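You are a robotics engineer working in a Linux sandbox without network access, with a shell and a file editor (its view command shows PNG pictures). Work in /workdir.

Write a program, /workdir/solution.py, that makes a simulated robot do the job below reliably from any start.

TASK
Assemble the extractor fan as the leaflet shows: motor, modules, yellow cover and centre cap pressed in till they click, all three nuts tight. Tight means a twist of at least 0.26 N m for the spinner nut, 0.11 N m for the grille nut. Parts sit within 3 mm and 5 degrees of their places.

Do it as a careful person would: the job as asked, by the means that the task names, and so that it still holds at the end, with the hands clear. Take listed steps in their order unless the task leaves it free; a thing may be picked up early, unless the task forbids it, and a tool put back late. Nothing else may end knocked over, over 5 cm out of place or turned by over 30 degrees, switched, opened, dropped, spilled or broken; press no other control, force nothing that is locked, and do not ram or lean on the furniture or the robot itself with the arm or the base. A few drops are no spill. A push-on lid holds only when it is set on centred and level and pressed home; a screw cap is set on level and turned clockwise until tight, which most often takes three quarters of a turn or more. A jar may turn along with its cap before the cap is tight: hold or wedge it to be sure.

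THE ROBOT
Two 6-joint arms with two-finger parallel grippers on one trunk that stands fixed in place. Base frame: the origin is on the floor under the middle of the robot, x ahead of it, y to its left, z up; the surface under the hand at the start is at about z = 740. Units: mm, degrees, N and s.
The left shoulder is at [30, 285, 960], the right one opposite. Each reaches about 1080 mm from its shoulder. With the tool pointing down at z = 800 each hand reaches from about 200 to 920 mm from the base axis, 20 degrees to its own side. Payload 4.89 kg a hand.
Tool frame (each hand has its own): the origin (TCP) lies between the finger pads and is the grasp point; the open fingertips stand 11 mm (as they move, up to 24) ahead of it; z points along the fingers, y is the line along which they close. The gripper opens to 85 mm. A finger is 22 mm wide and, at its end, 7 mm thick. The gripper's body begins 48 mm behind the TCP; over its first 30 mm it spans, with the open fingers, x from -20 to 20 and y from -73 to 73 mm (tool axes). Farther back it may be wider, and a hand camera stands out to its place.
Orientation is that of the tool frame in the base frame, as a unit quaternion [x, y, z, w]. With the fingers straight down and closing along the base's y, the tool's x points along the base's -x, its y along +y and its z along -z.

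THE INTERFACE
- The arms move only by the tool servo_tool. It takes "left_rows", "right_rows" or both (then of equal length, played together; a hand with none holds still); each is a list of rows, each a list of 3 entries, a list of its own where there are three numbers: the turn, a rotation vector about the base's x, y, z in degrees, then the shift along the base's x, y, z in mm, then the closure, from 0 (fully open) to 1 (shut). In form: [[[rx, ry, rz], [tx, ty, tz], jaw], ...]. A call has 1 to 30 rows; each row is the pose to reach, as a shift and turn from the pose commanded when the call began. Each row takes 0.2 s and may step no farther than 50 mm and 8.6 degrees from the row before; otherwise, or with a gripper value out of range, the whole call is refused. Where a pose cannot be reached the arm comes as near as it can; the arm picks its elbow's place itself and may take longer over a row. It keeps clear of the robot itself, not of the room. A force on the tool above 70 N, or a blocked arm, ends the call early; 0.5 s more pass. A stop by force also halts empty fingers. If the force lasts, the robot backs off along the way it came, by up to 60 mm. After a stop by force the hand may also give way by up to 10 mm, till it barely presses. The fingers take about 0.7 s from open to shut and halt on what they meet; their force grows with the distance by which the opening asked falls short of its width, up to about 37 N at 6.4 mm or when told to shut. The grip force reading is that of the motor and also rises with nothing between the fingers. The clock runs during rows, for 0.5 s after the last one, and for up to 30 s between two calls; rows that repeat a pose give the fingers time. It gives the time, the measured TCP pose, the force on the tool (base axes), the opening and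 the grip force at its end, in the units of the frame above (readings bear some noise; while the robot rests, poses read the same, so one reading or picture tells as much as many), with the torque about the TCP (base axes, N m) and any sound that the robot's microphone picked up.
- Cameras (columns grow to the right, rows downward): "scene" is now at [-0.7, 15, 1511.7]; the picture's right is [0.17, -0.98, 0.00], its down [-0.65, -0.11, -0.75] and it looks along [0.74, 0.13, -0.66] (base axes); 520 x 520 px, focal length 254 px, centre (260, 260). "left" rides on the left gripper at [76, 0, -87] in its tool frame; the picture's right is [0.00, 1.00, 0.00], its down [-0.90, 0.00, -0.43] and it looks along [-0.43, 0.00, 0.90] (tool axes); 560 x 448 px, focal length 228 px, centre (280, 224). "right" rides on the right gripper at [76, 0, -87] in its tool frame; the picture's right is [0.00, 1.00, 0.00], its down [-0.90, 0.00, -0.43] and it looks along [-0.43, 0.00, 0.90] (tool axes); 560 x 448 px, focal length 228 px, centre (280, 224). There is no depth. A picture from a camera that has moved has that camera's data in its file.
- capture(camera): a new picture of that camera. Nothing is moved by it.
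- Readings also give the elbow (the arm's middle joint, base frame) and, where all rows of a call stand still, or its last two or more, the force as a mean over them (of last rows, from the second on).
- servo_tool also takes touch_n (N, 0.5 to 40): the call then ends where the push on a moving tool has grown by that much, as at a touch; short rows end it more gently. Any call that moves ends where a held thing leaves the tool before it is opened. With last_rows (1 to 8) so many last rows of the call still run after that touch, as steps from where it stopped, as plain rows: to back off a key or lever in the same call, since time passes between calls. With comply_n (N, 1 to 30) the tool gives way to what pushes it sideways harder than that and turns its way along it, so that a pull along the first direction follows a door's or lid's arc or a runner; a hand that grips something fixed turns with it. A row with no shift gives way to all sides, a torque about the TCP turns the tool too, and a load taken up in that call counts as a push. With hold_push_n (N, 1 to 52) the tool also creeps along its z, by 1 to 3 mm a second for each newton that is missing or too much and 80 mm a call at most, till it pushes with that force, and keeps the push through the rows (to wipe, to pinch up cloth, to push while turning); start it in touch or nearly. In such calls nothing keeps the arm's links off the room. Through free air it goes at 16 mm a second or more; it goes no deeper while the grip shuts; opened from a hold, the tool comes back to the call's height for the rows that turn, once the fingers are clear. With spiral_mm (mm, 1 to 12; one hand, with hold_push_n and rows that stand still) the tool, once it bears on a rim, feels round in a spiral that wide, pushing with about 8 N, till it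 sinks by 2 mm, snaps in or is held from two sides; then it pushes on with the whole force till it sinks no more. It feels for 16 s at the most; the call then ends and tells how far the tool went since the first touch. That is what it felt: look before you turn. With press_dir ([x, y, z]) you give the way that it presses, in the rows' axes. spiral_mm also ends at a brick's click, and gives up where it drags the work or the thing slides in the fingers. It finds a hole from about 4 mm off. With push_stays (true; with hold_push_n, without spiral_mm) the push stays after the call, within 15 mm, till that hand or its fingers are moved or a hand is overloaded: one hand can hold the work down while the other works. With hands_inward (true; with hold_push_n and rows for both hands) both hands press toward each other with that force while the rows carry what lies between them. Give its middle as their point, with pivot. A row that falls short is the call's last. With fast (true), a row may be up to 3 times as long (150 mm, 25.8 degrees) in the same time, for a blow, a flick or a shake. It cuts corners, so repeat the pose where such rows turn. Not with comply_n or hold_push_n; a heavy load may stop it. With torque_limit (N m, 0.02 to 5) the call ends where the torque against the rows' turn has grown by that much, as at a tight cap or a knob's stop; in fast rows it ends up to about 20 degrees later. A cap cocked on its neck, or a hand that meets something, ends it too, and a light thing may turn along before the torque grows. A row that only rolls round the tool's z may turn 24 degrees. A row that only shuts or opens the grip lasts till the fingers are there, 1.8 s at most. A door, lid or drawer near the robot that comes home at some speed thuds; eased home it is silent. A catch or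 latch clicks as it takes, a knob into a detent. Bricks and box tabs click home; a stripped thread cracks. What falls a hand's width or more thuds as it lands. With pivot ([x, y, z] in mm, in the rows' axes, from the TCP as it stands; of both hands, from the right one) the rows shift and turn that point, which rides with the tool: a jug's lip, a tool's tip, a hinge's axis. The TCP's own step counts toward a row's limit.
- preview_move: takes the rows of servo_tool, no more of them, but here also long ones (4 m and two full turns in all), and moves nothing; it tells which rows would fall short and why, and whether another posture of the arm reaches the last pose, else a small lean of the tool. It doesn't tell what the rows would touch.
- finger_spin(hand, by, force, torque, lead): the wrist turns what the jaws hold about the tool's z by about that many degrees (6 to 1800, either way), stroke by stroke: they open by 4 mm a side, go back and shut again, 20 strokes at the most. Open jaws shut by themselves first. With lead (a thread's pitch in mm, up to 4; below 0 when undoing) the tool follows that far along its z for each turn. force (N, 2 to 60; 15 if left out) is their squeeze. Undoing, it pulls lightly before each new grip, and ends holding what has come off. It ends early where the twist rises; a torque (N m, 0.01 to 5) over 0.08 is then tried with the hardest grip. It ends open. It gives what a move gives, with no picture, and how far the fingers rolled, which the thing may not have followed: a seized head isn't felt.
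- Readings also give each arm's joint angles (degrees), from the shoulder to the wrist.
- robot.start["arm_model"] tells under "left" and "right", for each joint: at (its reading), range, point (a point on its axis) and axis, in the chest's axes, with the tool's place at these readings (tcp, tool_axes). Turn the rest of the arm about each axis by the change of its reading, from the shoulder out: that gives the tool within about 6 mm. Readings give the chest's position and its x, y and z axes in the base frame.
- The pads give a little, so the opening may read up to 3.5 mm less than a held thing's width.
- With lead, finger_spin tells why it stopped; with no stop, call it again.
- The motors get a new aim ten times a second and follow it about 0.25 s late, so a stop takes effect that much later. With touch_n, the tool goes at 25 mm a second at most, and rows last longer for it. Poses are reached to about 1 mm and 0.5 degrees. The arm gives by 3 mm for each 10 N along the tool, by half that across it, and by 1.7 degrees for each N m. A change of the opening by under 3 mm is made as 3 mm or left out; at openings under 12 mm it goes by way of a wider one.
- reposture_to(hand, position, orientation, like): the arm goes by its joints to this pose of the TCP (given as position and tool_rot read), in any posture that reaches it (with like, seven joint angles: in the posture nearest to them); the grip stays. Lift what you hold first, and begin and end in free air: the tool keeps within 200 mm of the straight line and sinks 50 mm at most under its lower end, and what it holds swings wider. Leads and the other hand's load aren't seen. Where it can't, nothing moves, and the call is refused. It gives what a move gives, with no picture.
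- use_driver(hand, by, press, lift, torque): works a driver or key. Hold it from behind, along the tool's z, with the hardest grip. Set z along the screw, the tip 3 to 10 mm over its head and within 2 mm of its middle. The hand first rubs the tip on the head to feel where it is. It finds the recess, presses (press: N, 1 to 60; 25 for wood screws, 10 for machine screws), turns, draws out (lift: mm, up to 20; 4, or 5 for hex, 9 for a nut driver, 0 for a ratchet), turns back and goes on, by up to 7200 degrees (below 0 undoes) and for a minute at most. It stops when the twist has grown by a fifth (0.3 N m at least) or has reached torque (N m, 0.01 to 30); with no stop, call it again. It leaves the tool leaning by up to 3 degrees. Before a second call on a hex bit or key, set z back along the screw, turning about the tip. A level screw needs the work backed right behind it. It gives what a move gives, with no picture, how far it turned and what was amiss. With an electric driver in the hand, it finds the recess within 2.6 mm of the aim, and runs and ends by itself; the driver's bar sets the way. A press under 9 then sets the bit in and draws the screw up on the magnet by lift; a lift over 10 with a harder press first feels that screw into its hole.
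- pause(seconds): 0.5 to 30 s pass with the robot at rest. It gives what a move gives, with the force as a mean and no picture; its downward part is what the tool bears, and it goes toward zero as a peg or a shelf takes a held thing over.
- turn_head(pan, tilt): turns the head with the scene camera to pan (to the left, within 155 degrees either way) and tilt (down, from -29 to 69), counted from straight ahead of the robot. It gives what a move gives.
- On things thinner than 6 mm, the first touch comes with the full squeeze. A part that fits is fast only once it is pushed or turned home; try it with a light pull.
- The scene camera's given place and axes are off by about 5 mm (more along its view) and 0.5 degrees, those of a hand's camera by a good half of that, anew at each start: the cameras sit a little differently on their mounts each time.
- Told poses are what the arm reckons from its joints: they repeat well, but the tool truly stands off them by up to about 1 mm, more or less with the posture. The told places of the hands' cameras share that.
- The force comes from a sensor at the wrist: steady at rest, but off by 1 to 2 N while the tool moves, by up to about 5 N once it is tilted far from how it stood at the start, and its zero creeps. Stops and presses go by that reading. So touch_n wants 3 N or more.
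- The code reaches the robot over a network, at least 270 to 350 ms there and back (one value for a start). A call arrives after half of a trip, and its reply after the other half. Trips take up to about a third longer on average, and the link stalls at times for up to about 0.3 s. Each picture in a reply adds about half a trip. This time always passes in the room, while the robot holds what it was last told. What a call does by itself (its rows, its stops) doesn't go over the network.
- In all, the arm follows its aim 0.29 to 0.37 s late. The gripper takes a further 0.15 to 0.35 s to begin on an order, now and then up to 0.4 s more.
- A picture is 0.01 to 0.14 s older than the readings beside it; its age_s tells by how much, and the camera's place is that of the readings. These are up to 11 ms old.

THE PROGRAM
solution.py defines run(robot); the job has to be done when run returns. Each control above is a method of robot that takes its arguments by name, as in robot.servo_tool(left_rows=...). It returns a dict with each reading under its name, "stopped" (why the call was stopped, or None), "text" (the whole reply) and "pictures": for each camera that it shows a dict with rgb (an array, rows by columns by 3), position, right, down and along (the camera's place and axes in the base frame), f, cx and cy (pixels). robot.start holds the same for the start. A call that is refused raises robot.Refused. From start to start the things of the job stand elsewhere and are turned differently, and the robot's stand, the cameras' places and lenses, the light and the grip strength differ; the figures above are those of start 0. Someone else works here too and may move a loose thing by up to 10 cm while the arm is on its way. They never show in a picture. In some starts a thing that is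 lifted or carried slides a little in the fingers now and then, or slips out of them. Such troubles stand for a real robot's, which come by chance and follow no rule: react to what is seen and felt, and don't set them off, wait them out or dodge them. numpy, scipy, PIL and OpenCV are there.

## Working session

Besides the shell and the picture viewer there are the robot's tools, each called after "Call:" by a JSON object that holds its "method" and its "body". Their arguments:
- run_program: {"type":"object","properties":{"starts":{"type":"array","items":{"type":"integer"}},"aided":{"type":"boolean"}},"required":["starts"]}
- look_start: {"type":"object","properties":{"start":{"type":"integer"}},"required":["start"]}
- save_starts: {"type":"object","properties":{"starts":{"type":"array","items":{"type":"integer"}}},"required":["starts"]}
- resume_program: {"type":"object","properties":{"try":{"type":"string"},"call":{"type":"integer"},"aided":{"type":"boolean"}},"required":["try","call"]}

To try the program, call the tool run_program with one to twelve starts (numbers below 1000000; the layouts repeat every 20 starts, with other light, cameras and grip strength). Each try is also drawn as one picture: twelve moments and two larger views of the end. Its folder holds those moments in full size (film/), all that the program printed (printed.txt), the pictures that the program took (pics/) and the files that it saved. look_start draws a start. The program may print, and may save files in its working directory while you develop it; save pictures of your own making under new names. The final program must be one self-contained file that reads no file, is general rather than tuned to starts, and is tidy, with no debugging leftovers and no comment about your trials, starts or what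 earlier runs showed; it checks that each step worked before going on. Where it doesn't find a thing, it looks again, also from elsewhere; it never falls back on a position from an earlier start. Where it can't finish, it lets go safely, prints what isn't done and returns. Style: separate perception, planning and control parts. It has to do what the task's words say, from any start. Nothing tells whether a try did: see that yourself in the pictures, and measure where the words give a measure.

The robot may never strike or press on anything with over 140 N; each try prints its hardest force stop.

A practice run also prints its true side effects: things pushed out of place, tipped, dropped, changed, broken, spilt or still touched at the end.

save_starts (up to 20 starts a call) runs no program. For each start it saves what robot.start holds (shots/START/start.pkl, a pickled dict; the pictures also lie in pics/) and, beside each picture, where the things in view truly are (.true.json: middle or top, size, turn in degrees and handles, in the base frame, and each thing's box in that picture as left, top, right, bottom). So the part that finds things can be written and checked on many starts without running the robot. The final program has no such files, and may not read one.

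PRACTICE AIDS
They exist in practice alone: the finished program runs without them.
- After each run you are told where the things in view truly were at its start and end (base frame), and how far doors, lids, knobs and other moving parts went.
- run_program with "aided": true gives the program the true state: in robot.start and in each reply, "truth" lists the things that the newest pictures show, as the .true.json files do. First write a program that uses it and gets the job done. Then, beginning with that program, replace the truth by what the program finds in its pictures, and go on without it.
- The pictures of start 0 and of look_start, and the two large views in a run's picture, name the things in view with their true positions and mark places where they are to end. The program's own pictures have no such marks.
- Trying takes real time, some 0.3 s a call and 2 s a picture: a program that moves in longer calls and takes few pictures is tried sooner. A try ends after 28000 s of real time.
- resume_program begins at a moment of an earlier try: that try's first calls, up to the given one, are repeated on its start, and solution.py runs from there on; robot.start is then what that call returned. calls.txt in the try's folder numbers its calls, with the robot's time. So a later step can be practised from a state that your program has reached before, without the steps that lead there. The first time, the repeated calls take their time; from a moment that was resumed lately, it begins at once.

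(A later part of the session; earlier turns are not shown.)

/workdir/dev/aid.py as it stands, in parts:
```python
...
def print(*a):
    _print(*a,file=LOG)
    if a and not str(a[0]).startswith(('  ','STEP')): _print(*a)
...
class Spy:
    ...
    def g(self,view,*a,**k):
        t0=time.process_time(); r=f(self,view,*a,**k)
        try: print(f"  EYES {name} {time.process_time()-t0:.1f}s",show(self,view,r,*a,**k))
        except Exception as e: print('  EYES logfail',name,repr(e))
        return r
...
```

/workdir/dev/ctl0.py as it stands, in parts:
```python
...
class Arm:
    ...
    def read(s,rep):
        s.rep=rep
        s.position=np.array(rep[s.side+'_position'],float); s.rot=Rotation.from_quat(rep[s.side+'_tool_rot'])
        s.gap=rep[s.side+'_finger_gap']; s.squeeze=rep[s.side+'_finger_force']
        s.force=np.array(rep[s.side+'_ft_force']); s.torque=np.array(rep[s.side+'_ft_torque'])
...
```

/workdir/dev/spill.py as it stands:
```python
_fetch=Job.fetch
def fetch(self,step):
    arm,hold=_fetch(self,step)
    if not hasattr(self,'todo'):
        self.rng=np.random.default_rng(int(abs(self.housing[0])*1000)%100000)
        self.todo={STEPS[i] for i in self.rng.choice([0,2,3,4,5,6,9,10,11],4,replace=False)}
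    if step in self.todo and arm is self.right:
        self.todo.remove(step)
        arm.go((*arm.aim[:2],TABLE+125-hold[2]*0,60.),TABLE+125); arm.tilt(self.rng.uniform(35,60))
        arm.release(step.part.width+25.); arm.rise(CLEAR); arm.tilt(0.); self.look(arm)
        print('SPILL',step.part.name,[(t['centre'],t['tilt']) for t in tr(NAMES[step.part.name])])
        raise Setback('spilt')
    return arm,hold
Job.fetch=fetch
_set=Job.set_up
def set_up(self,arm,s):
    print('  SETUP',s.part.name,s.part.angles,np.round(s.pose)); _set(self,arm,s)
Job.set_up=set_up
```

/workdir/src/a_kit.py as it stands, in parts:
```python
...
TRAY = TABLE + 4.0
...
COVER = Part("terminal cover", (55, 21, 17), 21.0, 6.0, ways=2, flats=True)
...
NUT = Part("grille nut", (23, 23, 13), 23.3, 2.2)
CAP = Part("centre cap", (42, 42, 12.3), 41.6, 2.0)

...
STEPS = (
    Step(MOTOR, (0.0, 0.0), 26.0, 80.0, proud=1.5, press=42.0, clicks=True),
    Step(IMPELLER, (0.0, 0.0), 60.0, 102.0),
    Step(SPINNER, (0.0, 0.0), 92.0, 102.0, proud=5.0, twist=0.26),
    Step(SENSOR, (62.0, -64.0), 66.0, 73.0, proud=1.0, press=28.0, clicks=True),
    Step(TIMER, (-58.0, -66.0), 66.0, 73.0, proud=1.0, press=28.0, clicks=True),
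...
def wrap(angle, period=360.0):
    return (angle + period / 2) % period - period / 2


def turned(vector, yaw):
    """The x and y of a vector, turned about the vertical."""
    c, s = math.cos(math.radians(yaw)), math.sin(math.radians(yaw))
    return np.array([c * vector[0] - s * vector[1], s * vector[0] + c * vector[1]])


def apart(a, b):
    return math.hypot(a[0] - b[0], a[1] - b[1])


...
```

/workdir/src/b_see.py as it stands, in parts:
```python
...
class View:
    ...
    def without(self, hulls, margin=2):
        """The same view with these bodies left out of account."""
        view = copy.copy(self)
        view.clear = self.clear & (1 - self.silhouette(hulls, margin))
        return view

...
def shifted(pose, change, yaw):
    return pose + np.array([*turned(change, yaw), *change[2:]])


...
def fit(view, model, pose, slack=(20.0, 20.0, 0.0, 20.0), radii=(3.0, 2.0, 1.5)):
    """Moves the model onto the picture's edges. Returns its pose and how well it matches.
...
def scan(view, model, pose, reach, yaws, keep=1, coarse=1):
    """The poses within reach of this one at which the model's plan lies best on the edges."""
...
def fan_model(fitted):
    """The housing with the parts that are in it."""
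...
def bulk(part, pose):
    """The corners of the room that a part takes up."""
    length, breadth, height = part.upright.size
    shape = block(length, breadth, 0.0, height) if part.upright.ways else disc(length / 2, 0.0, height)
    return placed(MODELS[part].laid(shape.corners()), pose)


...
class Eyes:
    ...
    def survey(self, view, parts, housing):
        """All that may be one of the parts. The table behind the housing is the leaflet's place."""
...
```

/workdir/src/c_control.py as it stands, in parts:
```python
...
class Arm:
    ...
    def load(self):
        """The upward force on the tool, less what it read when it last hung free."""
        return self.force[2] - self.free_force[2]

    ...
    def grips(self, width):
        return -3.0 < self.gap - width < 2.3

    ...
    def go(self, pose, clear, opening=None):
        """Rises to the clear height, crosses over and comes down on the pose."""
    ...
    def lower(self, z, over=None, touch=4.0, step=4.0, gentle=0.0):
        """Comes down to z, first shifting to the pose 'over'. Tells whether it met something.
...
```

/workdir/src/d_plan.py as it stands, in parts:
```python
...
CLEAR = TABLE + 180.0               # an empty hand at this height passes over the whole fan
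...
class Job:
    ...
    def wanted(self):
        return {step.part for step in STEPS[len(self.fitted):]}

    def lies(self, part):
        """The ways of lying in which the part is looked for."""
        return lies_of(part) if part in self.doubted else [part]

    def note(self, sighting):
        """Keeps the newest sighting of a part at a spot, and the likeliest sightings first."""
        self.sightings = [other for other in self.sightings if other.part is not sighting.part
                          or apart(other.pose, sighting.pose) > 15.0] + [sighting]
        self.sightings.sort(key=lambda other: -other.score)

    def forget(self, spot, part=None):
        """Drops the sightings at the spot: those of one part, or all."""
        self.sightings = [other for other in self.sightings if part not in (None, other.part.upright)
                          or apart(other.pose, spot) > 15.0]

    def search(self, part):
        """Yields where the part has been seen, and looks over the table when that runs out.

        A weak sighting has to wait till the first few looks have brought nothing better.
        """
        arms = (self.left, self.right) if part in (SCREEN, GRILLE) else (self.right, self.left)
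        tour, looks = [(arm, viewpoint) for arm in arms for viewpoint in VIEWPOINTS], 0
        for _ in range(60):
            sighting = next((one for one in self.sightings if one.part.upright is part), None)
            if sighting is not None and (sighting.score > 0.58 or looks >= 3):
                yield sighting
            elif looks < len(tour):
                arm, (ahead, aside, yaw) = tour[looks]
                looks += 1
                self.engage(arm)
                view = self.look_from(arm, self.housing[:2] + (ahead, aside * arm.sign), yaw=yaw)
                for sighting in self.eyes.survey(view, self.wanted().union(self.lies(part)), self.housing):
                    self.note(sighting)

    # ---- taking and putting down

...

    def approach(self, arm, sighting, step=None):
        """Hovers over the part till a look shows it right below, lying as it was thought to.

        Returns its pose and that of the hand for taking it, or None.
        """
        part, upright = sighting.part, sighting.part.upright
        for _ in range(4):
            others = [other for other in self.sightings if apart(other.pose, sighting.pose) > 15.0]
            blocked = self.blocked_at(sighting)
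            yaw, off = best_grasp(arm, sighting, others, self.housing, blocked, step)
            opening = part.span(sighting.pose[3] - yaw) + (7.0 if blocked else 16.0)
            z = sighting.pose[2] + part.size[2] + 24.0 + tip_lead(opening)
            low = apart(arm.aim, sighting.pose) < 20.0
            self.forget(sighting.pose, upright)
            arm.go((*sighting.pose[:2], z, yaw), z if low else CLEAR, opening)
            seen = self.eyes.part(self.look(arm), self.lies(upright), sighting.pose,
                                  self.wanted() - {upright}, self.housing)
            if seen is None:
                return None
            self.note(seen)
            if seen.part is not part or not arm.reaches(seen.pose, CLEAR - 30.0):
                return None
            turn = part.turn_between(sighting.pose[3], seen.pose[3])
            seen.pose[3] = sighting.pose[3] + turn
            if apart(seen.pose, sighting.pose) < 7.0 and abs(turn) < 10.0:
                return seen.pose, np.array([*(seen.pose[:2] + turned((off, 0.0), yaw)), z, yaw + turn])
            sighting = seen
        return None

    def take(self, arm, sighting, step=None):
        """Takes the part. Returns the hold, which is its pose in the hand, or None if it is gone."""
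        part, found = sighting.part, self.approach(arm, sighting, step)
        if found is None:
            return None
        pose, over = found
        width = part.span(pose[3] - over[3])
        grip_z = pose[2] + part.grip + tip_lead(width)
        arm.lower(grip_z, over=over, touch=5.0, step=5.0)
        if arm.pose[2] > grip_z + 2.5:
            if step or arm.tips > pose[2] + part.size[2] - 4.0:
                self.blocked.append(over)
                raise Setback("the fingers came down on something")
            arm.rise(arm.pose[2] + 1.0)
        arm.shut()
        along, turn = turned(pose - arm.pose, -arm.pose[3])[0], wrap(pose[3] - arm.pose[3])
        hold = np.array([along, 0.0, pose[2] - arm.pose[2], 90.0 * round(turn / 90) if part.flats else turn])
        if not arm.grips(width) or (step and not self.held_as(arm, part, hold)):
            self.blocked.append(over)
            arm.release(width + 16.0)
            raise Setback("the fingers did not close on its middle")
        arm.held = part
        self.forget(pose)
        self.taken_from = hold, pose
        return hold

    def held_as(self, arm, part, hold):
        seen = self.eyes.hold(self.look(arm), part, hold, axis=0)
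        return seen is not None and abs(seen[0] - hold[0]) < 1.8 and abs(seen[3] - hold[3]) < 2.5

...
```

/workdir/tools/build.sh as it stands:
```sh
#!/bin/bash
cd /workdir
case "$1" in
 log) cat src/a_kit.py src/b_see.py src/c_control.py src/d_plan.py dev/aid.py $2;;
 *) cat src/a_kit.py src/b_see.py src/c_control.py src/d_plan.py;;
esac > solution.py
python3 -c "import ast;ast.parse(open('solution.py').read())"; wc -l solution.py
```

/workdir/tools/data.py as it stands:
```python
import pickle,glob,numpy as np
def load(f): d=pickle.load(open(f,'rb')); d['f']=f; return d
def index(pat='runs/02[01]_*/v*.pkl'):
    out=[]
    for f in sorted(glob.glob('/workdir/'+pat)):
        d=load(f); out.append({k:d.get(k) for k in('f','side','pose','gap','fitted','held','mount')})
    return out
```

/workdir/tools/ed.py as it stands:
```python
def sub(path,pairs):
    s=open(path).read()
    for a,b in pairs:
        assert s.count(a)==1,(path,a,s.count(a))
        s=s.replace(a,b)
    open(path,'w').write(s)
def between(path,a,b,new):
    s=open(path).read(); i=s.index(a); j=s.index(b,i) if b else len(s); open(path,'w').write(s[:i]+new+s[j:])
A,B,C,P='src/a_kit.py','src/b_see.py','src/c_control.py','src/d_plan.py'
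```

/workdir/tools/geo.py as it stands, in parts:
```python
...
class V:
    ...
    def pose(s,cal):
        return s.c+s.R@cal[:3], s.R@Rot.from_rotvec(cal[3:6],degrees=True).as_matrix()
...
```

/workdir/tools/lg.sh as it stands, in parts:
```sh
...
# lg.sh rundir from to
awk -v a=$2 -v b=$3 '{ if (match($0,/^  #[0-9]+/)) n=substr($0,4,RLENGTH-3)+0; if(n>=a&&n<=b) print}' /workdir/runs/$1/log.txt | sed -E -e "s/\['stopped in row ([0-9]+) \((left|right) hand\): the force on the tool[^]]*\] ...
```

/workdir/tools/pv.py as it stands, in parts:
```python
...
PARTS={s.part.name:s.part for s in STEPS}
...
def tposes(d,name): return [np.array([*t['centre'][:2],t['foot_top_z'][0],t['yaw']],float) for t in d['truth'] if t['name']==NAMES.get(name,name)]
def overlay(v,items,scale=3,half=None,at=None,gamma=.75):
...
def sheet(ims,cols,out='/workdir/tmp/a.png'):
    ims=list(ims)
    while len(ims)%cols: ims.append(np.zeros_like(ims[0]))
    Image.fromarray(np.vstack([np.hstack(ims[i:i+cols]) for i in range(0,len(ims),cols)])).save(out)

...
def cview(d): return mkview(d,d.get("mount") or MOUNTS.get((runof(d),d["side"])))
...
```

```bash
cd /workdir && awk '/^SPILL grille nut/{p=1} p' runs/031_start24/log.txt | grep -B3 "^Trying" | grep -v "look right\|look left\|^--" | sed -E -e "s/, /,/g" -e "s/  +/ /g" -e "s/'//g" -e "s/ t=[0-9.]+//" -e 's/\| .*//' | cut -c1-260; grep -i "force" runs/031_start24/printed.txt | head -3
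```

```text
SPILL grille nut [([572.0,-259.0,750.0],0)]
Trying the grille nut again: spilt.
 #286 r n=10 p=[212.1,-22.0,772.0] y=1 F=[0.1,0.4,0.0] Tz=0.03 g=29.2/0 {touch_n: 5.0} 
 #287 r n=1 p=[212.1,-21.8,772.0] y=1 F=[0.2,0.4,-0.2] Tz=0.03 g=0.0/27 
 #288 r n=3 p=[212.1,-21.8,772.0] y=1 F=[0.2,0.4,-0.1] Tz=0.02 g=28.8/0 
Trying the grille nut again: the fingers did not close on its middle.
 EYES survey 1.3s [(e nut*,840,734,740,-182,0.47)]
 #329 l n=9 p=[839.9,733.5,895.2] y=-2 F=[-1.9,-1.5,2.9] Tz=0.07 g=38.9/0 [stops so far: 1,the hardest at 70 N,stopped in row 9 (left hand): the force on the tool passed i..e is now the measured one] 
Trying the grille nut again: the left hand met something.
 EYES survey 1.1s [(e nut*,273,-277,740,-88,0.68)]
 #347 r n=5 p=[429.9,-429.9,989.6] y=-0 F=[0.7,0.5,-0.6] Tz=0.01 g=85.3/0 [stops so far: 1,the hardest at 70 N] 
 #348 l n=30 p=[275.3,-271.8,920.1] y=2 F=[0.7,0.5,0.2] Tz=0.01 g=28.8/0 [left hand out of reach,approached as far as the arm can: ro..y 6.0 mm and 0.0 degrees),stops so far: 1,the hardest at 70 N] 
Trying the grille nut again: the left hand did not get where it was sent.
 EYES part 1.0s ((0,-90),0,[196.6,180.8,740.0,-183.5],err,[-354.4,11.8,-111.0,-40.5],0.48)
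 #367 l n=11 p=[430.1,429.7,990.2] y=-0 F=[-0.2,0.3,0.6] Tz=0.01 g=85.3/0 [stops so far: 1,the hardest at 70 N] 
 #368 r n=19 p=[196.4,180.7,913.8] y=-3 F=[-0.1,-0.5,-0.5] Tz=0.0 g=38.9/0 [right hand out of reach,approached as far as the arm can: r.. 31.0 mm and 0.0 degrees),stops so far: 1,the hardest at 70 N] 
Trying the grille nut again: the right hand did not get where it was sent.
 EYES survey 1.2s [(e nut*,281,-278,740,-90,0.46)]
 #388 r n=5 p=[429.6,-429.9,989.5] y=0 F=[0.3,0.7,-0.6] Tz=0.0 g=85.3/0 [stops so far: 1,the hardest at 70 N] 
 #389 l n=21 p=[281.4,-277.6,901.6] y=-0 F=[0.0,0.3,0.1] Tz=0.02 g=28.8/0 [left hand out of reach,approached as far as the arm can: ro.. 18.0 mm and 0.0 degrees),stops so far: 1,the hardest at 70 N] 
Trying the grille nut again: the left hand did not get where it was sent.
 EYES survey 1.4s [(e nut*,839,734,740,-172,0.43)]
 #431 l n=9 p=[841.9,746.2,872.7] y=9 F=[-1.9,0.8,5.3] Tz=0.04 g=44.1/2 [stops so far: 2,the hardest at 70 N,stopped in row 9 (left hand): the force on the tool passed i..e is now the measured one] 
Trying the grille nut again: the left hand met something.
 EYES survey 1.2s [(e nut*,840,734,740,-172,0.46)]
 #466 l n=9 p=[839.6,733.9,901.5] y=8 F=[-1.8,-1.0,3.4] Tz=0.06 g=39.7/0 [stops so far: 3,the hardest at 70 N,stopped in row 9 (left hand): the force on the tool passed i..e is now the measured one] 
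Trying the grille nut again: the left hand met something.
 EYES survey 1.0s [(e nut*,273,-278,740,-91,0.73)]
 #496 r n=5 p=[430.3,-429.9,990.3] y=-0 F=[0.2,0.4,-1.0] Tz=0.0 g=85.3/0 [stops so far: 3,the hardest at 70 N] 
 #497 l n=21 p=[275.9,-262.7,920.9] y=-1 F=[0.4,0.7,0.9] Tz=0.0 g=28.8/0 [left hand out of reach,approached as far as the arm can: ro.. 16.0 mm and 0.0 degrees),stops so far: 3,the hardest at 70 N] 
Trying the grille nut again: the left hand did not get where it was sent.
```

```bash
cd /workdir && cat > tmp/t43.py <<'EOF'
import re,glob,collections,numpy as np
G=collections.defaultdict(list)
for f in sorted(glob.glob('runs/0[23]*/log.txt')):
    step=''; L=open(f).read().split('\n')
    for i,l in enumerate(L):
        if l.startswith('STEP'): step=l[5:].split(' t=')[0]
        m=re.search(r' n=1 p=\[[^]]*, ([\d.]+)\].*Tz=(\S+) g=([\d.]+)/(\d+)',l)
        if m and "'touch_n': 5.0" in L[i-1] and int(m.group(4))>20 and float(m.group(3))>2: G[step].append((abs(float(m.group(2))),float(m.group(3)),f.split('/')[1],l.split()[0]))
for k in G: print(k,len(G[k]),np.percentile([x[0] for x in G[k]],[50,90]).round(2),sorted(G[k])[-4:])
EOF
./py tmp/t43.py
```

```text
motor 80 [0.01 0.02] [(0.03, 6.1, '021_start33', '#17'), (0.03, 6.1, '022_start23', '#17'), (0.04, 6.0, '029_start34', '#17'), (0.04, 6.1, '031_start31', '#36')]
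impeller 62 [0.01 0.03] [(0.03, 33.2, '020_start20', '#38'), (0.03, 33.2, '022_start23', '#30'), (0.03, 33.3, '022_start47', '#32'), (0.03, 33.5, '021_start29', '#38')]
spinner nut 100 [0.01 0.04] [(0.05, 22.0, '029_start36', '#71'), (0.05, 24.0, '029_start34', '#69'), (0.06, 22.0, '029_start36', '#81'), (0.1, 24.1, '029_start33', '#59')]
humidity sensor 114 [0.02 0.07] [(0.09, 22.1, '027_start45', '#177'), (0.09, 24.2, '027_start42', '#223'), (0.1, 21.8, '027_start42', '#239'), (0.1, 21.8, '027_start42', '#271')]
timer 80 [0.01 0.03] [(0.04, 22.0, '020_start28', '#98'), (0.04, 22.0, '021_start37', '#85'), (0.05, 21.8, '027_start42', '#299'), (0.05, 22.1, '027_start41', '#121')]
capacitor 101 [0.01 0.04] [(0.06, 21.7, '031_start32', '#220'), (0.06, 22.0, '029_start34', '#205'), (0.06, 22.0, '029_start34', '#215'), (0.08, 22.0, '031_start38', '#162')]
terminal cover 89 [0.01 0.04] [(0.07, 54.8, '028_start39', '#209'), (0.07, 54.8, '029_start34', '#268'), (0.07, 55.0, '028_start42', '#234'), (0.07, 55.0, '028_start42', '#244')]
insect screen 52 [0.02 0.03] [(0.03, 44.4, '020_start20', '#141'), (0.03, 44.5, '022_start40', '#162'), (0.04, 45.2, '029_start34', '#309'), (0.05, 44.0, '031_start37', '#284')]
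grille 52 [0.02 0.07] [(0.07, 42.0, '022_start38', '#163'), (0.07, 42.1, '028_start45', '#252'), (0.08, 42.0, '031_start37', '#298'), (0.1, 42.0, '022_start56', '#180')]
grille nut 160 [0.01 0.04] [(0.05, 24.1, '028_start48', '#389'), (0.05, 24.2, '027_start42', '#397'), (0.06, 23.2, '028_start39', '#341'), (0.08, 23.0, '028_start42', '#379')]
centre cap 108 [0.02 0.16] [(0.19, 42.1, '028_start42', '#545'), (0.21, 41.3, '028_start42', '#613'), (0.25, 41.6, '028_start45', '#347'), (0.26, 44.0, '031_start25', '#412')]
 237 [0.02 0.06] [(0.09, 55.0, '026_start42', '#296'), (0.1, 21.4, '026_start42', '#402'), (0.1, 21.8, '026_start42', '#366'), (0.1, 54.8, '026_start39', '#259')]
```

```bash
cd /workdir && cat > tmp/e.py <<'EOF'
exec(open('tools/ed.py').read())
sub(A,[('(42, 42, 12.3), 41.6, 2.0)','(41.6, 41.6, 12.3), 41.6, 2.0)')])
sub(P,[('''        if not arm.grips(width) or (step and not self.held_as(arm, part, hold)):
''','''        alone = arm.grips(width) and abs(arm.twist) < 0.15
        if not alone or (step and not self.held_as(arm, part, hold)):
'''),
('''            low = apart(arm.aim, sighting.pose) < 20.0
            self.forget(sighting.pose, upright)
            arm.go((*sighting.pose[:2], z, yaw), z if low else CLEAR, opening)
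''','''            self.forget(sighting.pose, upright)
            if not self.hover(arm, np.array([*sighting.pose[:2], z, yaw]), opening, sighting.pose[2] == TRAY):
                return None
'''),
('''    def approach(self''','''    def hover(self, arm, pose, opening, over_tray):
        """Comes down to the pose, and tells whether it got there. Away from the trays it feels its way."""
        if apart(arm.aim, pose) < 20.0:
            arm.go(pose, pose[2], opening)
        elif over_tray:
            arm.go(pose, CLEAR, opening)
        else:
            arm.go((*pose[:2], CLEAR, pose[3]), CLEAR, opening)
            return not arm.lower(pose[2], touch=6.0, step=5.0)
        return True

    def approach(self'''),
('''                for sighting in self.eyes.survey(view, self.wanted().union(self.lies(part)), self.housing):
                    self.note(sighting)
''','''                for sighting in self.eyes.survey(view, self.wanted().union(self.lies(part)), self.housing):
                    if self.likely(sighting):
                        self.note(sighting)
'''),
('''    def note(self''','''    def likely(self, sighting):
        """A part that has fallen over can only lie near the way that it was carried."""
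        ends = [self.housing] + ([self.taken_from[1]] if self.taken_from else [])
        return not isinstance(sighting.part, Fallen) or any(apart(sighting.pose, end) < 300.0 for end in ends)

    def note(self'''),
])
EOF
./py tmp/e.py; tools/build.sh log dev/spill.py; cp -r src tmp/src_v2b
```

```text
1601 solution.py
```

Call:
{"method": "run_program", "body": {"starts": [24,25,27,29,35,40], "aided": true}}

```text
start 24: the program ran to its end; ended at 880 s after 315 calls; force stops 1, the hardest at 70 N; side effects: none; picture: runs/032_start24/film.png
truly, at the start (base frame, mm): fan housing middle [622.0, 154.0, 802.0], turned 168.0 degrees; fan impeller middle [775.0, -119.0, 760.0], turned -96.0 degrees; motor capacitor middle [640.0, -236.0, 760.0], turned -96.0 degrees; insect screen middle [607.0, 429.0, 753.0], turned -90.0 degrees; front grille middle [772.0, 428.0, 778.0], turned -90.0 degrees; fan motor middle [772.0, -276.0, 782.0], turned -96.0 degrees; spinner nut middle [696.0, -278.0, 750.0], turned -96.0 degrees; timer module middle [666.0, -88.0, 756.0], turned -96.0 degrees; humidity sensor middle [650.0, -181.0, 756.0], turned -140.0 degrees; terminal cover middle [590.0, -95.0, 752.0], turned -96.0 degrees; grille nut middle [580.0, -185.0, 750.0], turned -96.0 degrees; grille nut middle [572.0, -259.0, 750.0], turned -96.0 degrees; centre cap middle [704.0, -203.0, 750.0], turned -96.0 degrees; green parts tray middle [712.0, 429.0, 745.0], turned -90.0 degrees; module tray middle [686.0, -181.0, 745.0], turned -96.0 degrees
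truly, at the end (base frame, mm): fan housing middle [623.0, 154.0, 802.0], turned 167.0 degrees; fan impeller middle [624.0, 155.0, 816.0], turned -124.0 degrees; insect screen middle [623.0, 155.0, 835.0], turned -95.0 degrees; front grille middle [623.0, 154.0, 836.0], turned 167.0 degrees; timer module middle [694.0, 206.0, 818.0], turned 167.0 degrees; terminal cover middle [651.0, 76.0, 815.0], turned 167.0 degrees; grille nut middle [694.0, 138.0, 857.0], turned -100.0 degrees; grille nut middle [552.0, 171.0, 857.0], turned -14.0 degrees; centre cap middle [623.0, 154.0, 870.0], turned -64.0 degrees; green parts tray middle [712.0, 429.0, 745.0], turned -90.0 degrees; module tray middle [686.0, -181.0, 745.0], turned -96.0 degrees
SPILL grille nut [([567.0, -228.0, 750.0], 180), ([572.0, -259.0, 750.0], 0)]
Trying the grille nut again: spilt.
Trying the grille nut again: the fingers came down on something.
Trying the grille nut again: the fingers came down on something.
The fan is assembled.
END t 880.1 cpu 88

start 25: the program ran to its end; ended at 875 s after 330 calls; force stops 0; side effects: none; picture: runs/032_start25/film.png
truly, at the start (base frame, mm): fan housing middle [711.0, 104.0, 802.0], turned -90.0 degrees; fan impeller middle [835.0, -189.0, 760.0], turned -90.0 degrees; motor capacitor middle [713.0, -321.0, 760.0], turned -90.0 degrees; insect screen middle [660.0, 370.0, 753.0], turned -90.0 degrees; front grille middle [825.0, 370.0, 778.0], turned -90.0 degrees; fan motor middle [848.0, -346.0, 782.0], turned -90.0 degrees; spinner nut middle [773.0, -356.0, 750.0], turned -90.0 degrees; timer module middle [723.0, -171.0, 756.0], turned -90.0 degrees; humidity sensor middle [705.0, -227.0, 756.0], turned -72.0 degrees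; terminal cover middle [648.0, -186.0, 752.0], turned -90.0 degrees; grille nut middle [648.0, -276.0, 750.0], turned -90.0 degrees; grille nut middle [648.0, -351.0, 750.0], turned -90.0 degrees; centre cap middle [773.0, -281.0, 750.0], turned -90.0 degrees; module tray middle [753.0, -261.0, 745.0], turned -90.0 degrees
truly, at the end (base frame, mm): fan housing middle [711.0, 105.0, 802.0], turned -94.0 degrees; fan impeller middle [711.0, 106.0, 816.0], turned -75.0 degrees; insect screen middle [712.0, 105.0, 835.0], turned -104.0 degrees; front grille middle [711.0, 105.0, 836.0], turned -93.0 degrees; timer module middle [649.0, 167.0, 818.0], turned -94.0 degrees; terminal cover middle [784.0, 145.0, 815.0], turned -94.0 degrees; grille nut middle [716.0, 178.0, 857.0], turned 3.0 degrees; centre cap middle [711.0, 105.0, 870.0], turned 103.0 degrees; green parts tray middle [765.0, 370.0, 745.0], turned -90.0 degrees; module tray middle [753.0, -261.0, 745.0], turned -90.0 degrees
SPILL grille nut [([628.0, -266.0, 750.0], 180), ([648.0, -351.0, 750.0], 0)]
Trying the grille nut again: spilt.
SPILL centre cap [([708.0, -391.0, 755.0], 159)]
Trying the centre cap again: spilt.
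Trying the centre cap again: the centre cap slipped out of the fingers.
The fan is assembled.
END t 874.7 cpu 82

start 27: the program ran to its end; ended at 1125 s after 399 calls; force stops 0; side effects: xf nut0 on the floor; picture: runs/032_start27/film.png
truly, at the start (base frame, mm): fan housing middle [643.0, -47.0, 802.0], turned 14.0 degrees; fan impeller middle [729.0, -291.0, 760.0], turned -92.0 degrees; motor capacitor middle [602.0, -417.0, 760.0], turned -92.0 degrees; insect screen middle [560.0, 270.0, 753.0], turned -90.0 degrees; front grille middle [725.0, 270.0, 778.0], turned -90.0 degrees; fan motor middle [736.0, -447.0, 782.0], turned -92.0 degrees; spinner nut middle [661.0, -455.0, 750.0], turned -92.0 degrees; timer module middle [618.0, -268.0, 756.0], turned -92.0 degrees; humidity sensor middle [598.0, -316.0, 756.0], turned 36.0 degrees; terminal cover middle [542.0, -280.0, 752.0], turned -92.0 degrees; grille nut middle [539.0, -370.0, 750.0], turned -92.0 degrees; grille nut middle [536.0, -445.0, 750.0], turned -92.0 degrees; centre cap middle [664.0, -380.0, 750.0], turned -92.0 degrees; module tray middle [644.0, -359.0, 745.0], turned -92.0 degrees; green parts tray middle [665.0, 270.0, 745.0], turned -90.0 degrees; yellow t-shirt middle [933.0, -456.0, 776.0], its own corners (two of the hem, then the upper outer ends) [[854.0, -460.0, 745.0], [926.0, -452.0, 745.0], [982.0, -554.0, 745.0], [878.0, -379.0, 745.0]], the middle of its top edge [1017.0, -479.0, 749.0], 21% lying open
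truly, at the end (base frame, mm): fan housing middle [644.0, -47.0, 802.0], turned 10.0 degrees; fan impeller middle [645.0, -46.0, 816.0], turned -97.0 degrees; insect screen middle [645.0, -47.0, 835.0], turned -122.0 degrees; front grille middle [645.0, -47.0, 836.0], turned 10.0 degrees; grille nut middle [716.0, -35.0, 857.0], turned -108.0 degrees; centre cap middle [664.0, -380.0, 750.0], turned -92.0 degrees; module tray middle [643.0, -360.0, 745.0], turned -93.0 degrees; green parts tray middle [665.0, 270.0, 745.0], turned -90.0 degrees
SPILL humidity sensor [([609.0, -300.0, 756.0], 180)]
Trying the humidity sensor again: spilt.
SPILL capacitor [([679.0, -337.0, 755.0], 90)]
Trying the capacitor again: spilt.
SPILL terminal cover [([508.0, -405.0, 752.0], 180)]
Trying the terminal cover again: spilt.
Trying the terminal cover again: the housing could not be made out.
SPILL grille nut [([118.0, -1432.0, 12.0], 90), ([536.0, -445.0, 750.0], 0)]
Trying the grille nut again: spilt.
Stopped: the grille nut was not found. Not done: grille nut, centre cap.
END t 1125.0 cpu 146

start 29: the program ran to its end; ended at 1277 s after 461 calls; force stops 0; side effects: none; picture: runs/032_start29/film.png
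truly, at the start (base frame, mm): fan housing middle [562.0, 131.0, 802.0], turned -120.0 degrees; fan impeller middle [664.0, -142.0, 760.0], turned -84.0 degrees; motor capacitor middle [556.0, -285.0, 760.0], turned -84.0 degrees; insect screen middle [510.0, 420.0, 753.0], turned -90.0 degrees; front grille middle [675.0, 420.0, 778.0], turned -90.0 degrees; fan motor middle [693.0, -296.0, 782.0], turned -84.0 degrees; spinner nut middle [619.0, -314.0, 750.0], turned -84.0 degrees; timer module middle [550.0, -135.0, 756.0], turned -84.0 degrees; humidity sensor middle [545.0, -201.0, 756.0], turned -84.0 degrees; terminal cover middle [477.0, -158.0, 752.0], turned -84.0 degrees; grille nut middle [487.0, -247.0, 750.0], turned -84.0 degrees; grille nut middle [494.0, -322.0, 750.0], turned -84.0 degrees; centre cap middle [611.0, -239.0, 750.0], turned -84.0 degrees; green parts tray middle [615.0, 420.0, 745.0], turned -90.0 degrees; yellow t-shirt middle [883.0, -305.0, 776.0], its own corners (two of the hem, then the upper outer ends) [[804.0, -310.0, 745.0], [876.0, -302.0, 745.0], [933.0, -404.0, 745.0], [828.0, -229.0, 745.0]], the middle of its top edge [967.0, -328.0, 749.0], 21% lying open; fan leaflet middle [907.0, 83.0, 873.0], turned -88.0 degrees
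truly, at the end (base frame, mm): fan housing middle [564.0, 131.0, 802.0], turned -122.0 degrees; fan impeller middle [564.0, 132.0, 816.0], turned -112.0 degrees; insect screen middle [564.0, 132.0, 835.0], turned -104.0 degrees; front grille middle [564.0, 131.0, 836.0], turned -122.0 degrees; fan motor middle [564.0, 131.0, 804.0], turned -67.0 degrees; grille nut middle [603.0, 193.0, 857.0], turned -178.0 degrees; grille nut middle [525.0, 69.0, 857.0], turned 125.0 degrees; centre cap middle [564.0, 131.0, 870.0], turned 170.0 degrees; green parts tray middle [615.0, 420.0, 745.0], turned -90.0 degrees; module tray middle [590.0, -221.0, 745.0], turned -84.0 degrees
SPILL capacitor [([566.0, -232.0, 755.0], 90)]
Trying the capacitor again: spilt.
SPILL grille nut [([467.0, -357.0, 756.0], 90), ([495.0, -322.0, 750.0], 0)]
Trying the grille nut again: spilt.
SPILL centre cap [([590.0, -320.0, 750.0], 180)]
Trying the centre cap again: spilt.
The fan is assembled.
END t 1276.9 cpu 112

start 35: the program ran to its end; ended at 965 s after 342 calls; force stops 0; side effects: none; picture: runs/032_start35/film.png
truly, at the start (base frame, mm): fan housing middle [723.0, -13.0, 802.0], turned 35.0 degrees; fan impeller middle [872.0, -288.0, 760.0], turned -88.0 degrees; motor capacitor middle [755.0, -424.0, 760.0], turned -88.0 degrees; insect screen middle [710.0, 270.0, 753.0], turned -90.0 degrees; front grille middle [875.0, 270.0, 778.0], turned -90.0 degrees; fan motor middle [890.0, -444.0, 782.0], turned -88.0 degrees; spinner nut middle [816.0, -457.0, 750.0], turned -88.0 degrees; timer module middle [759.0, -273.0, 756.0], turned -88.0 degrees; humidity sensor middle [750.0, -339.0, 756.0], turned -88.0 degrees; terminal cover middle [685.0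, -291.0, 752.0], turned -88.0 degrees; grille nut middle [688.0, -381.0, 750.0], turned -88.0 degrees; grille nut middle [691.0, -456.0, 750.0], turned -88.0 degrees; centre cap middle [835.0, -382.0, 750.0], turned -130.0 degrees; module tray middle [792.0, -362.0, 745.0], turned -88.0 degrees
truly, at the end (base frame, mm): fan housing middle [722.0, -11.0, 802.0], turned 29.0 degrees; fan impeller middle [722.0, -10.0, 816.0], turned -87.0 degrees; motor capacitor middle [746.0, 75.0, 822.0], turned -89.0 degrees; insect screen middle [722.0, -11.0, 835.0], turned -116.0 degrees; front grille middle [722.0, -11.0, 836.0], turned 29.0 degrees; spinner nut middle [722.0, -11.0, 839.0], turned -49.0 degrees; terminal cover middle [649.0, 28.0, 815.0], turned 29.0 degrees; grille nut middle [786.0, 24.0, 857.0], turned -86.0 degrees; grille nut middle [658.0, -47.0, 857.0], turned 104.0 degrees; centre cap middle [722.0, -11.0, 870.0], turned -64.0 degrees; module tray middle [792.0, -362.0, 745.0], turned -88.0 degrees
Trying the motor again: the right hand could not be tilted.
Trying the motor again: the motor slipped out of the fingers.
SPILL spinner nut [([808.0, -471.0, 750.0], 0)]
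Trying the spinner nut again: spilt.
SPILL capacitor [([761.0, -423.0, 755.0], 90)]
Trying the capacitor again: spilt.
Trying the centre cap again: the right hand did not get where it was sent.
The fan is assembled.
END t 964.9 cpu 107

start 40: the program ran to its end; ended at 913 s after 347 calls; force stops 0; side effects: none; picture: runs/032_start40/film.png
truly, at the start (base frame, mm): fan housing middle [581.0, 124.0, 802.0], turned -38.0 degrees; fan impeller middle [727.0, -121.0, 760.0], turned -87.0 degrees; motor capacitor middle [611.0, -257.0, 760.0], turned -87.0 degrees; insect screen middle [556.0, 453.0, 753.0], turned -88.0 degrees; front grille middle [721.0, 458.0, 778.0], turned -88.0 degrees; fan motor middle [747.0, -276.0, 782.0], turned -87.0 degrees; spinner nut middle [672.0, -290.0, 750.0], turned -87.0 degrees; timer module middle [614.0, -107.0, 756.0], turned -87.0 degrees; humidity sensor middle [601.0, -216.0, 756.0], turned 77.0 degrees; terminal cover middle [540.0, -125.0, 752.0], turned -87.0 degrees; grille nut middle [544.0, -215.0, 750.0], turned -87.0 degrees; grille nut middle [547.0, -290.0, 750.0], turned -87.0 degrees; centre cap middle [669.0, -215.0, 750.0], turned -87.0 degrees; module tray middle [648.0, -196.0, 745.0], turned -87.0 degrees; yellow t-shirt middle [933.0, -306.0, 776.0], its own corners (two of the hem, then the upper outer ends) [[854.0, -310.0, 745.0], [926.0, -302.0, 745.0], [982.0, -404.0, 745.0], [878.0, -229.0, 745.0]], the middle of its top edge [1017.0, -329.0, 749.0], 21% lying open; small washing tub middle [930.0, -315.0, 785.0], turned -90.0 degrees
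truly, at the end (base frame, mm): fan housing middle [581.0, 123.0, 802.0], turned -39.0 degrees; insect screen middle [581.0, 123.0, 835.0], turned -111.0 degrees; front grille middle [581.0, 123.0, 836.0], turned -39.0 degrees; centre cap middle [704.0, -200.0, 750.0], turned -118.0 degrees; green parts tray middle [661.0, 456.0, 745.0], turned -88.0 degrees; module tray middle [648.0, -196.0, 745.0], turned -87.0 degrees
SPILL spinner nut [([664.0, -304.0, 750.0], 0)]
Trying the spinner nut again: spilt.
SPILL capacitor [([624.0, -202.0, 755.0], 90)]
Trying the capacitor again: spilt.
SPILL grille nut [([511.0, -266.0, 756.0], 90), ([547.0, -290.0, 750.0], 0)]
Trying the grille nut again: spilt.
Stopped: the grille nut was not found. Not done: grille nut, centre cap.
END t 912.6 cpu 119
```

```bash
cd /workdir && F='s/, /,/g;s/  +/ /g;s/\x27//g;s/ t=[0-9.]+//;s/sing\[.*//'; grep -B6 -A3 -m1 "hardest" runs/032_start24/log.txt | sed -E -e "$F" | cut -c1-250; echo; grep -B8 "could not be made out" runs/032_start27/log.txt | sed -E -e "$F" | cut -c1-220
```

```text
 EYES housing 0.4s ([622.0,154.6,740.0,167.5],err,[0.0,0.6,-0.5],0.81)
 #21 r n=3 p=[622.5,155.0,895.2] y=33 F=[0.1,-0.4,-1.3] Tz=0.02 g=6.1/34 | otor[622,154,834,-63,0] 
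 #22 look right motor
 EYES hold 0.2s (axis,2,hold,[-0.4,0.0,-61.1,-0.6],seen-hold,[-0.0,0.0,1.3,0.0],true-hold,[-0.5,-0.6,-0.1,0.0])
 EYES housing 0.7s ([622.3,154.6,740.0,167.5],err,[0.3,0.6,-0.5],0.76)
 #23 r n=29 p=[622.9,155.0,828.5] y=33 F=[0.1,-0.2,0.4] Tz=0.03 g=6.1/34 {touch_n: 4.0} [stopped in row 29 (right hand): the force on the tool change..far along as the tool got] | otor[623,154,767,-63,0] 
 #24 r n=6 p=[622.9,154.7,824.2] y=33 F=[-2.6,-0.8,1.9] Tz=0.02 g=6.1/34 {hold_push_n: 42.0} [heard: snap,stops so far: 1,the hardest at 70 N,stopped in row 5 (right hand): the force on the tool passed ..e is now the measured one] | otor[622,154,766,
 #25 r n=3 p=[623.4,155.4,824.5] y=33 F=[-0.4,0.6,2.3] Tz=0.01 g=15.5/0 [stops so far: 1,the hardest at 70 N] | otor[622,154,766,-63,0] 
 #26 r n=3 p=[623.3,155.1,919.7] y=33 F=[0.0,0.0,-0.1] Tz=0.01 g=16.0/0 [stops so far: 1,the hardest at 70 N] | otor[622,154,766,-63,0] 
STEP impeller call 26

 #273 l n=25 p=[587.5,15.2,919.8] y=-170 F=[-0.2,0.2,0.4] Tz=-0.03 g=20.7/42 | over[588,15,889,10,0] 
 #274 look left terminal cover
 EYES hold 0.2s (axis,2,hold,[-0.4,0.0,-30.9,180.0],seen-hold,[-0.0,0.0,-0.2,-0.6],true-hold,[0.8,-0.9,-0.9,0.0])
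 EYES housing 1.1s ([644.3,-46.7,740.0,9.8],err,[0.3,0.3,-0.2],0.6)
 #275 l n=3 p=[587.1,15.3,864.5] y=-170 F=[-0.1,0.4,0.4] Tz=-0.01 g=20.7/42 | over[587,15,834,10,0] 
 #276 look left terminal cover
 EYES hold 0.2s (axis,2,hold,[-0.4,0.0,-30.9,180.0],seen-hold,[0.0,-0.0,-0.2,-0.5],true-hold,[0.6,0.3,0.4,0.0])
 EYES housing 5.1s None
Trying the terminal cover again: the housing could not be made out.
```

```bash
cd /workdir && cat > tmp/t41.py <<'EOF'
exec(open('/workdir/tools/pv.py').read())
ims=[]
for n in (274,276):
    f=f'runs/032_start27/v{n}.pkl'; d=pickle.load(open(f,'rb')); d['f']=f; v=cview(d)
    hold=np.array([-0.4,0.0,-30.9,180.0]); v=v.without([bulk(COVER,shifted(v.hand,hold,v.hand[3]))])
    h=np.array([644.3,-46.7,740.0,9.8]); M=fan_model(list(STEPS[:6])); p,m=fit(v,M,h)
    print(p,m.score,m.shown,m.weakest)
    ims.append(overlay(v,[(M,p)],1.4))
sheet(ims,2)
EOF
sed -i 's/,1.4))/,1))/' tmp/t41.py; ./py tmp/t41.py; grep -h "EYES housing" runs/0[23]*/log.txt | grep -c None; grep -h "EYES housing" runs/0[23]*/log.txt | wc -l; grep -A12 "could not be made out" runs/032_start27/log.txt | grep -c . ; awk '/could not be made out/{p=1} p' runs/032_start27/log.txt | grep -m2 -B3 "EYES housing" | cut -c1-150
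```

```text
[644.25 -46.73 740.     9.78] 0.5963424365952672 0.8773148148148148 0.554918951466361
[643.76 -46.84 740.     9.71] 0.44891234554705484 0.6153846153846154 0.40480371563694845
5
1056
13
  #286 t=820.9 l n=25 p=[587.6, 15.0, 918.1] y=-170 F=[-0.2, 0.3, 0.4] Tz=-0.01 g=20.7/42   | over[587, 15, 888, 10, 0] sing[644, -47, 740, 10, 0]
  #287 look left terminal cover
  EYES hold 0.2s ('axis', 2, 'hold', [-0.0, 0.0, -30.6, 180.0], 'seen-hold', [-0.0, -0.0, -0.1, 0.1], 'true-hold', [0.6, -0.1, 0.5, 0.0])
  EYES housing 1.0s ([644.0, -46.5, 740.0, 9.8], 'err', [0.0, 0.5, -0.2], 0.58)
  #288 t=824.4 l n=3 p=[587.4, 15.0, 863.8] y=-170 F=[0.6, 0.2, 0.7] Tz=-0.02 g=20.7/42   | over[587, 15, 833, 10, 0] sing[644, -47, 740, 10, 0]
  #289 look left terminal cover
  EYES hold 0.2s ('axis', 2, 'hold', [-0.0, 0.0, -30.6, 180.0], 'seen-hold', [0.0, -0.0, -0.1, -0.1], 'true-hold', [0.4, -0.1, -0.2, 0.0])
  EYES housing 1.5s ([643.7, -46.6, 740.0, 9.9], 'err', [-0.3, 0.4, -0.1], 0.49)
```

View /workdir/tmp/a.png

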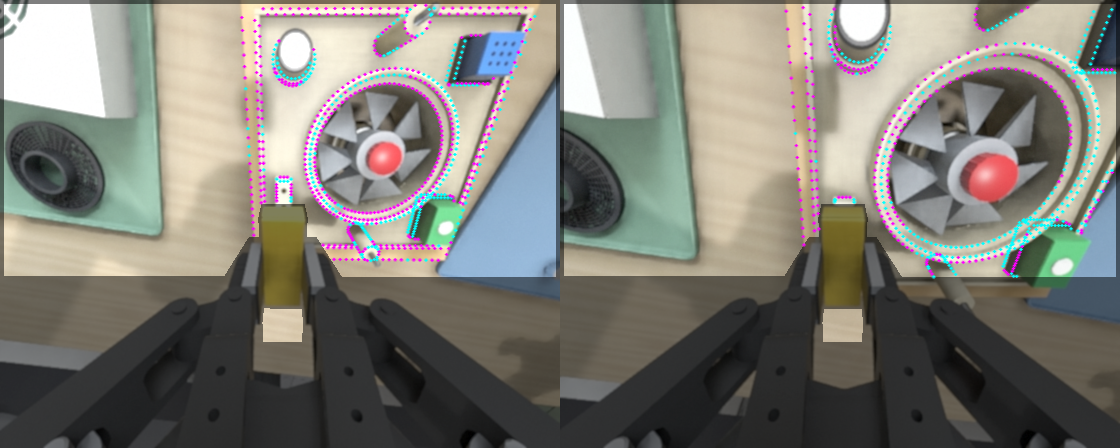

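```bash
cd /workdir && cat > tmp/t44.py <<'EOF'
exec(open('/workdir/tools/pv.py').read())
import multiprocessing as mp, re
def work(f):
    d=pickle.load(open(f,'rb')); d['f']=f
    H=tposes(d,'fan housing')
    if not H or d['mount'] is None or not d['held'] or d['held']=='grille' or apart(d['pose'],H[0])>110: return None
    part=PARTS[d['held']]; T=sorted(tposes(d,d['held']),key=lambda t:apart(t,d['pose']))
    if not T or T[0][2]<800: return None
    v=cview(d).without([bulk(part,T[0])]); M=fan_model(list(STEPS[:d['fitted']])); rng=np.random.default_rng(len(f)+int(d['t']))
    out=[]
    for r in (0,14,25,60):
        a=rng.uniform(0,360); g=H[0]*(1,1,0,1)+(*turned((r,0),a),740,rng.uniform(-12,12)*(r>0))
        p=scan(v,M,g,8.,g[3]+np.arange(-6,6.1,2))[0]; p=scan(v,M,p,8.,p[3]+np.arange(-3,3.1))[0]; p,m=fit(v,M,p)
        out.append((m.score if m else 0,apart(p,H[0])+abs(wrap(p[3]-H[0][3]))))
    return d['fitted'],out,f
fs=sorted(glob.glob('runs/0[23]*/v*.pkl'))[::7]
with mp.Pool(2) as p: R=[r for r in p.map(work,fs,8) if r]
print(len(R))
good=np.array([o[0][0] for k,o,f in R if o[0][1]<4]); bad=sorted([(round(s,2),round(e),k) for k,o,f in R for s,e in o if e>=4])
print('right',len(good),np.percentile(good,[0,1,5,25,50])); print('wrong',len(bad),np.percentile([b[0] for b in bad],[50,90,99]),bad[-14:])
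EOF
./py tmp/t44.py; grep -h "EYES housing" runs/0[23]*/log.txt | grep -o "0\.[0-9]*)$" | tr -d ')' | sort -n | awk '{a[NR]=$1} END{print a[int(NR*.01)],a[int(NR*.05)],a[int(NR*.1)],a[int(NR*.5)]}'
```

```text
0.41 0.49 0.56 0.69multiprocessing.pool.RemoteTraceback: 
"""
Traceback (most recent call last):
  File "/workdir/tmp/t44.py", line 6, in work
    if not H or d['mount'] is None or not d['held'] or d['held']=='grille' or apart(d['pose'],H[0])>110: return None
                ~^^^^^^^^^
KeyError: 'mount'
"""

The above exception was the direct cause of the following exception:

Traceback (most recent call last):
  File "/workdir/tmp/t44.py", line 17, in <module>
    with mp.Pool(2) as p: R=[r for r in p.map(work,fs,8) if r]
                                        ~~~~~^^^^^^^^^^^
KeyError: 'mount'
```

```bash
cd /workdir && sed -i "s/d\['mount'\] is None/d.get('mount') is None/; s/\[::7\]/[::5]/" tmp/t44.py && ./py tmp/t44.py 2>&1 | tail -5
```

```text
170
right 170 [0.5  0.52 0.59 0.66 0.7 ]
wrong 329 [0.17 0.36 0.44] [(np.float64(0.39), 14, 9), (np.float64(0.39), 16, 9), (np.float64(0.4), 11, 1), (np.float64(0.4), 15, 11), (np.float64(0.41), 5, 3), (np.float64(0.41), 9, 9), (np.float64(0.41), 11, 10), (np.float64(0.42), 4, 2), (np.float64(0.43), 6, 1), (np.float64(0.43), 7, 1), (np.float64(0.45), 8, 0), (np.float64(0.46), 5, 10), (np.float64(0.46), 7, 1), (np.float64(0.46), 7, 11)]
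```

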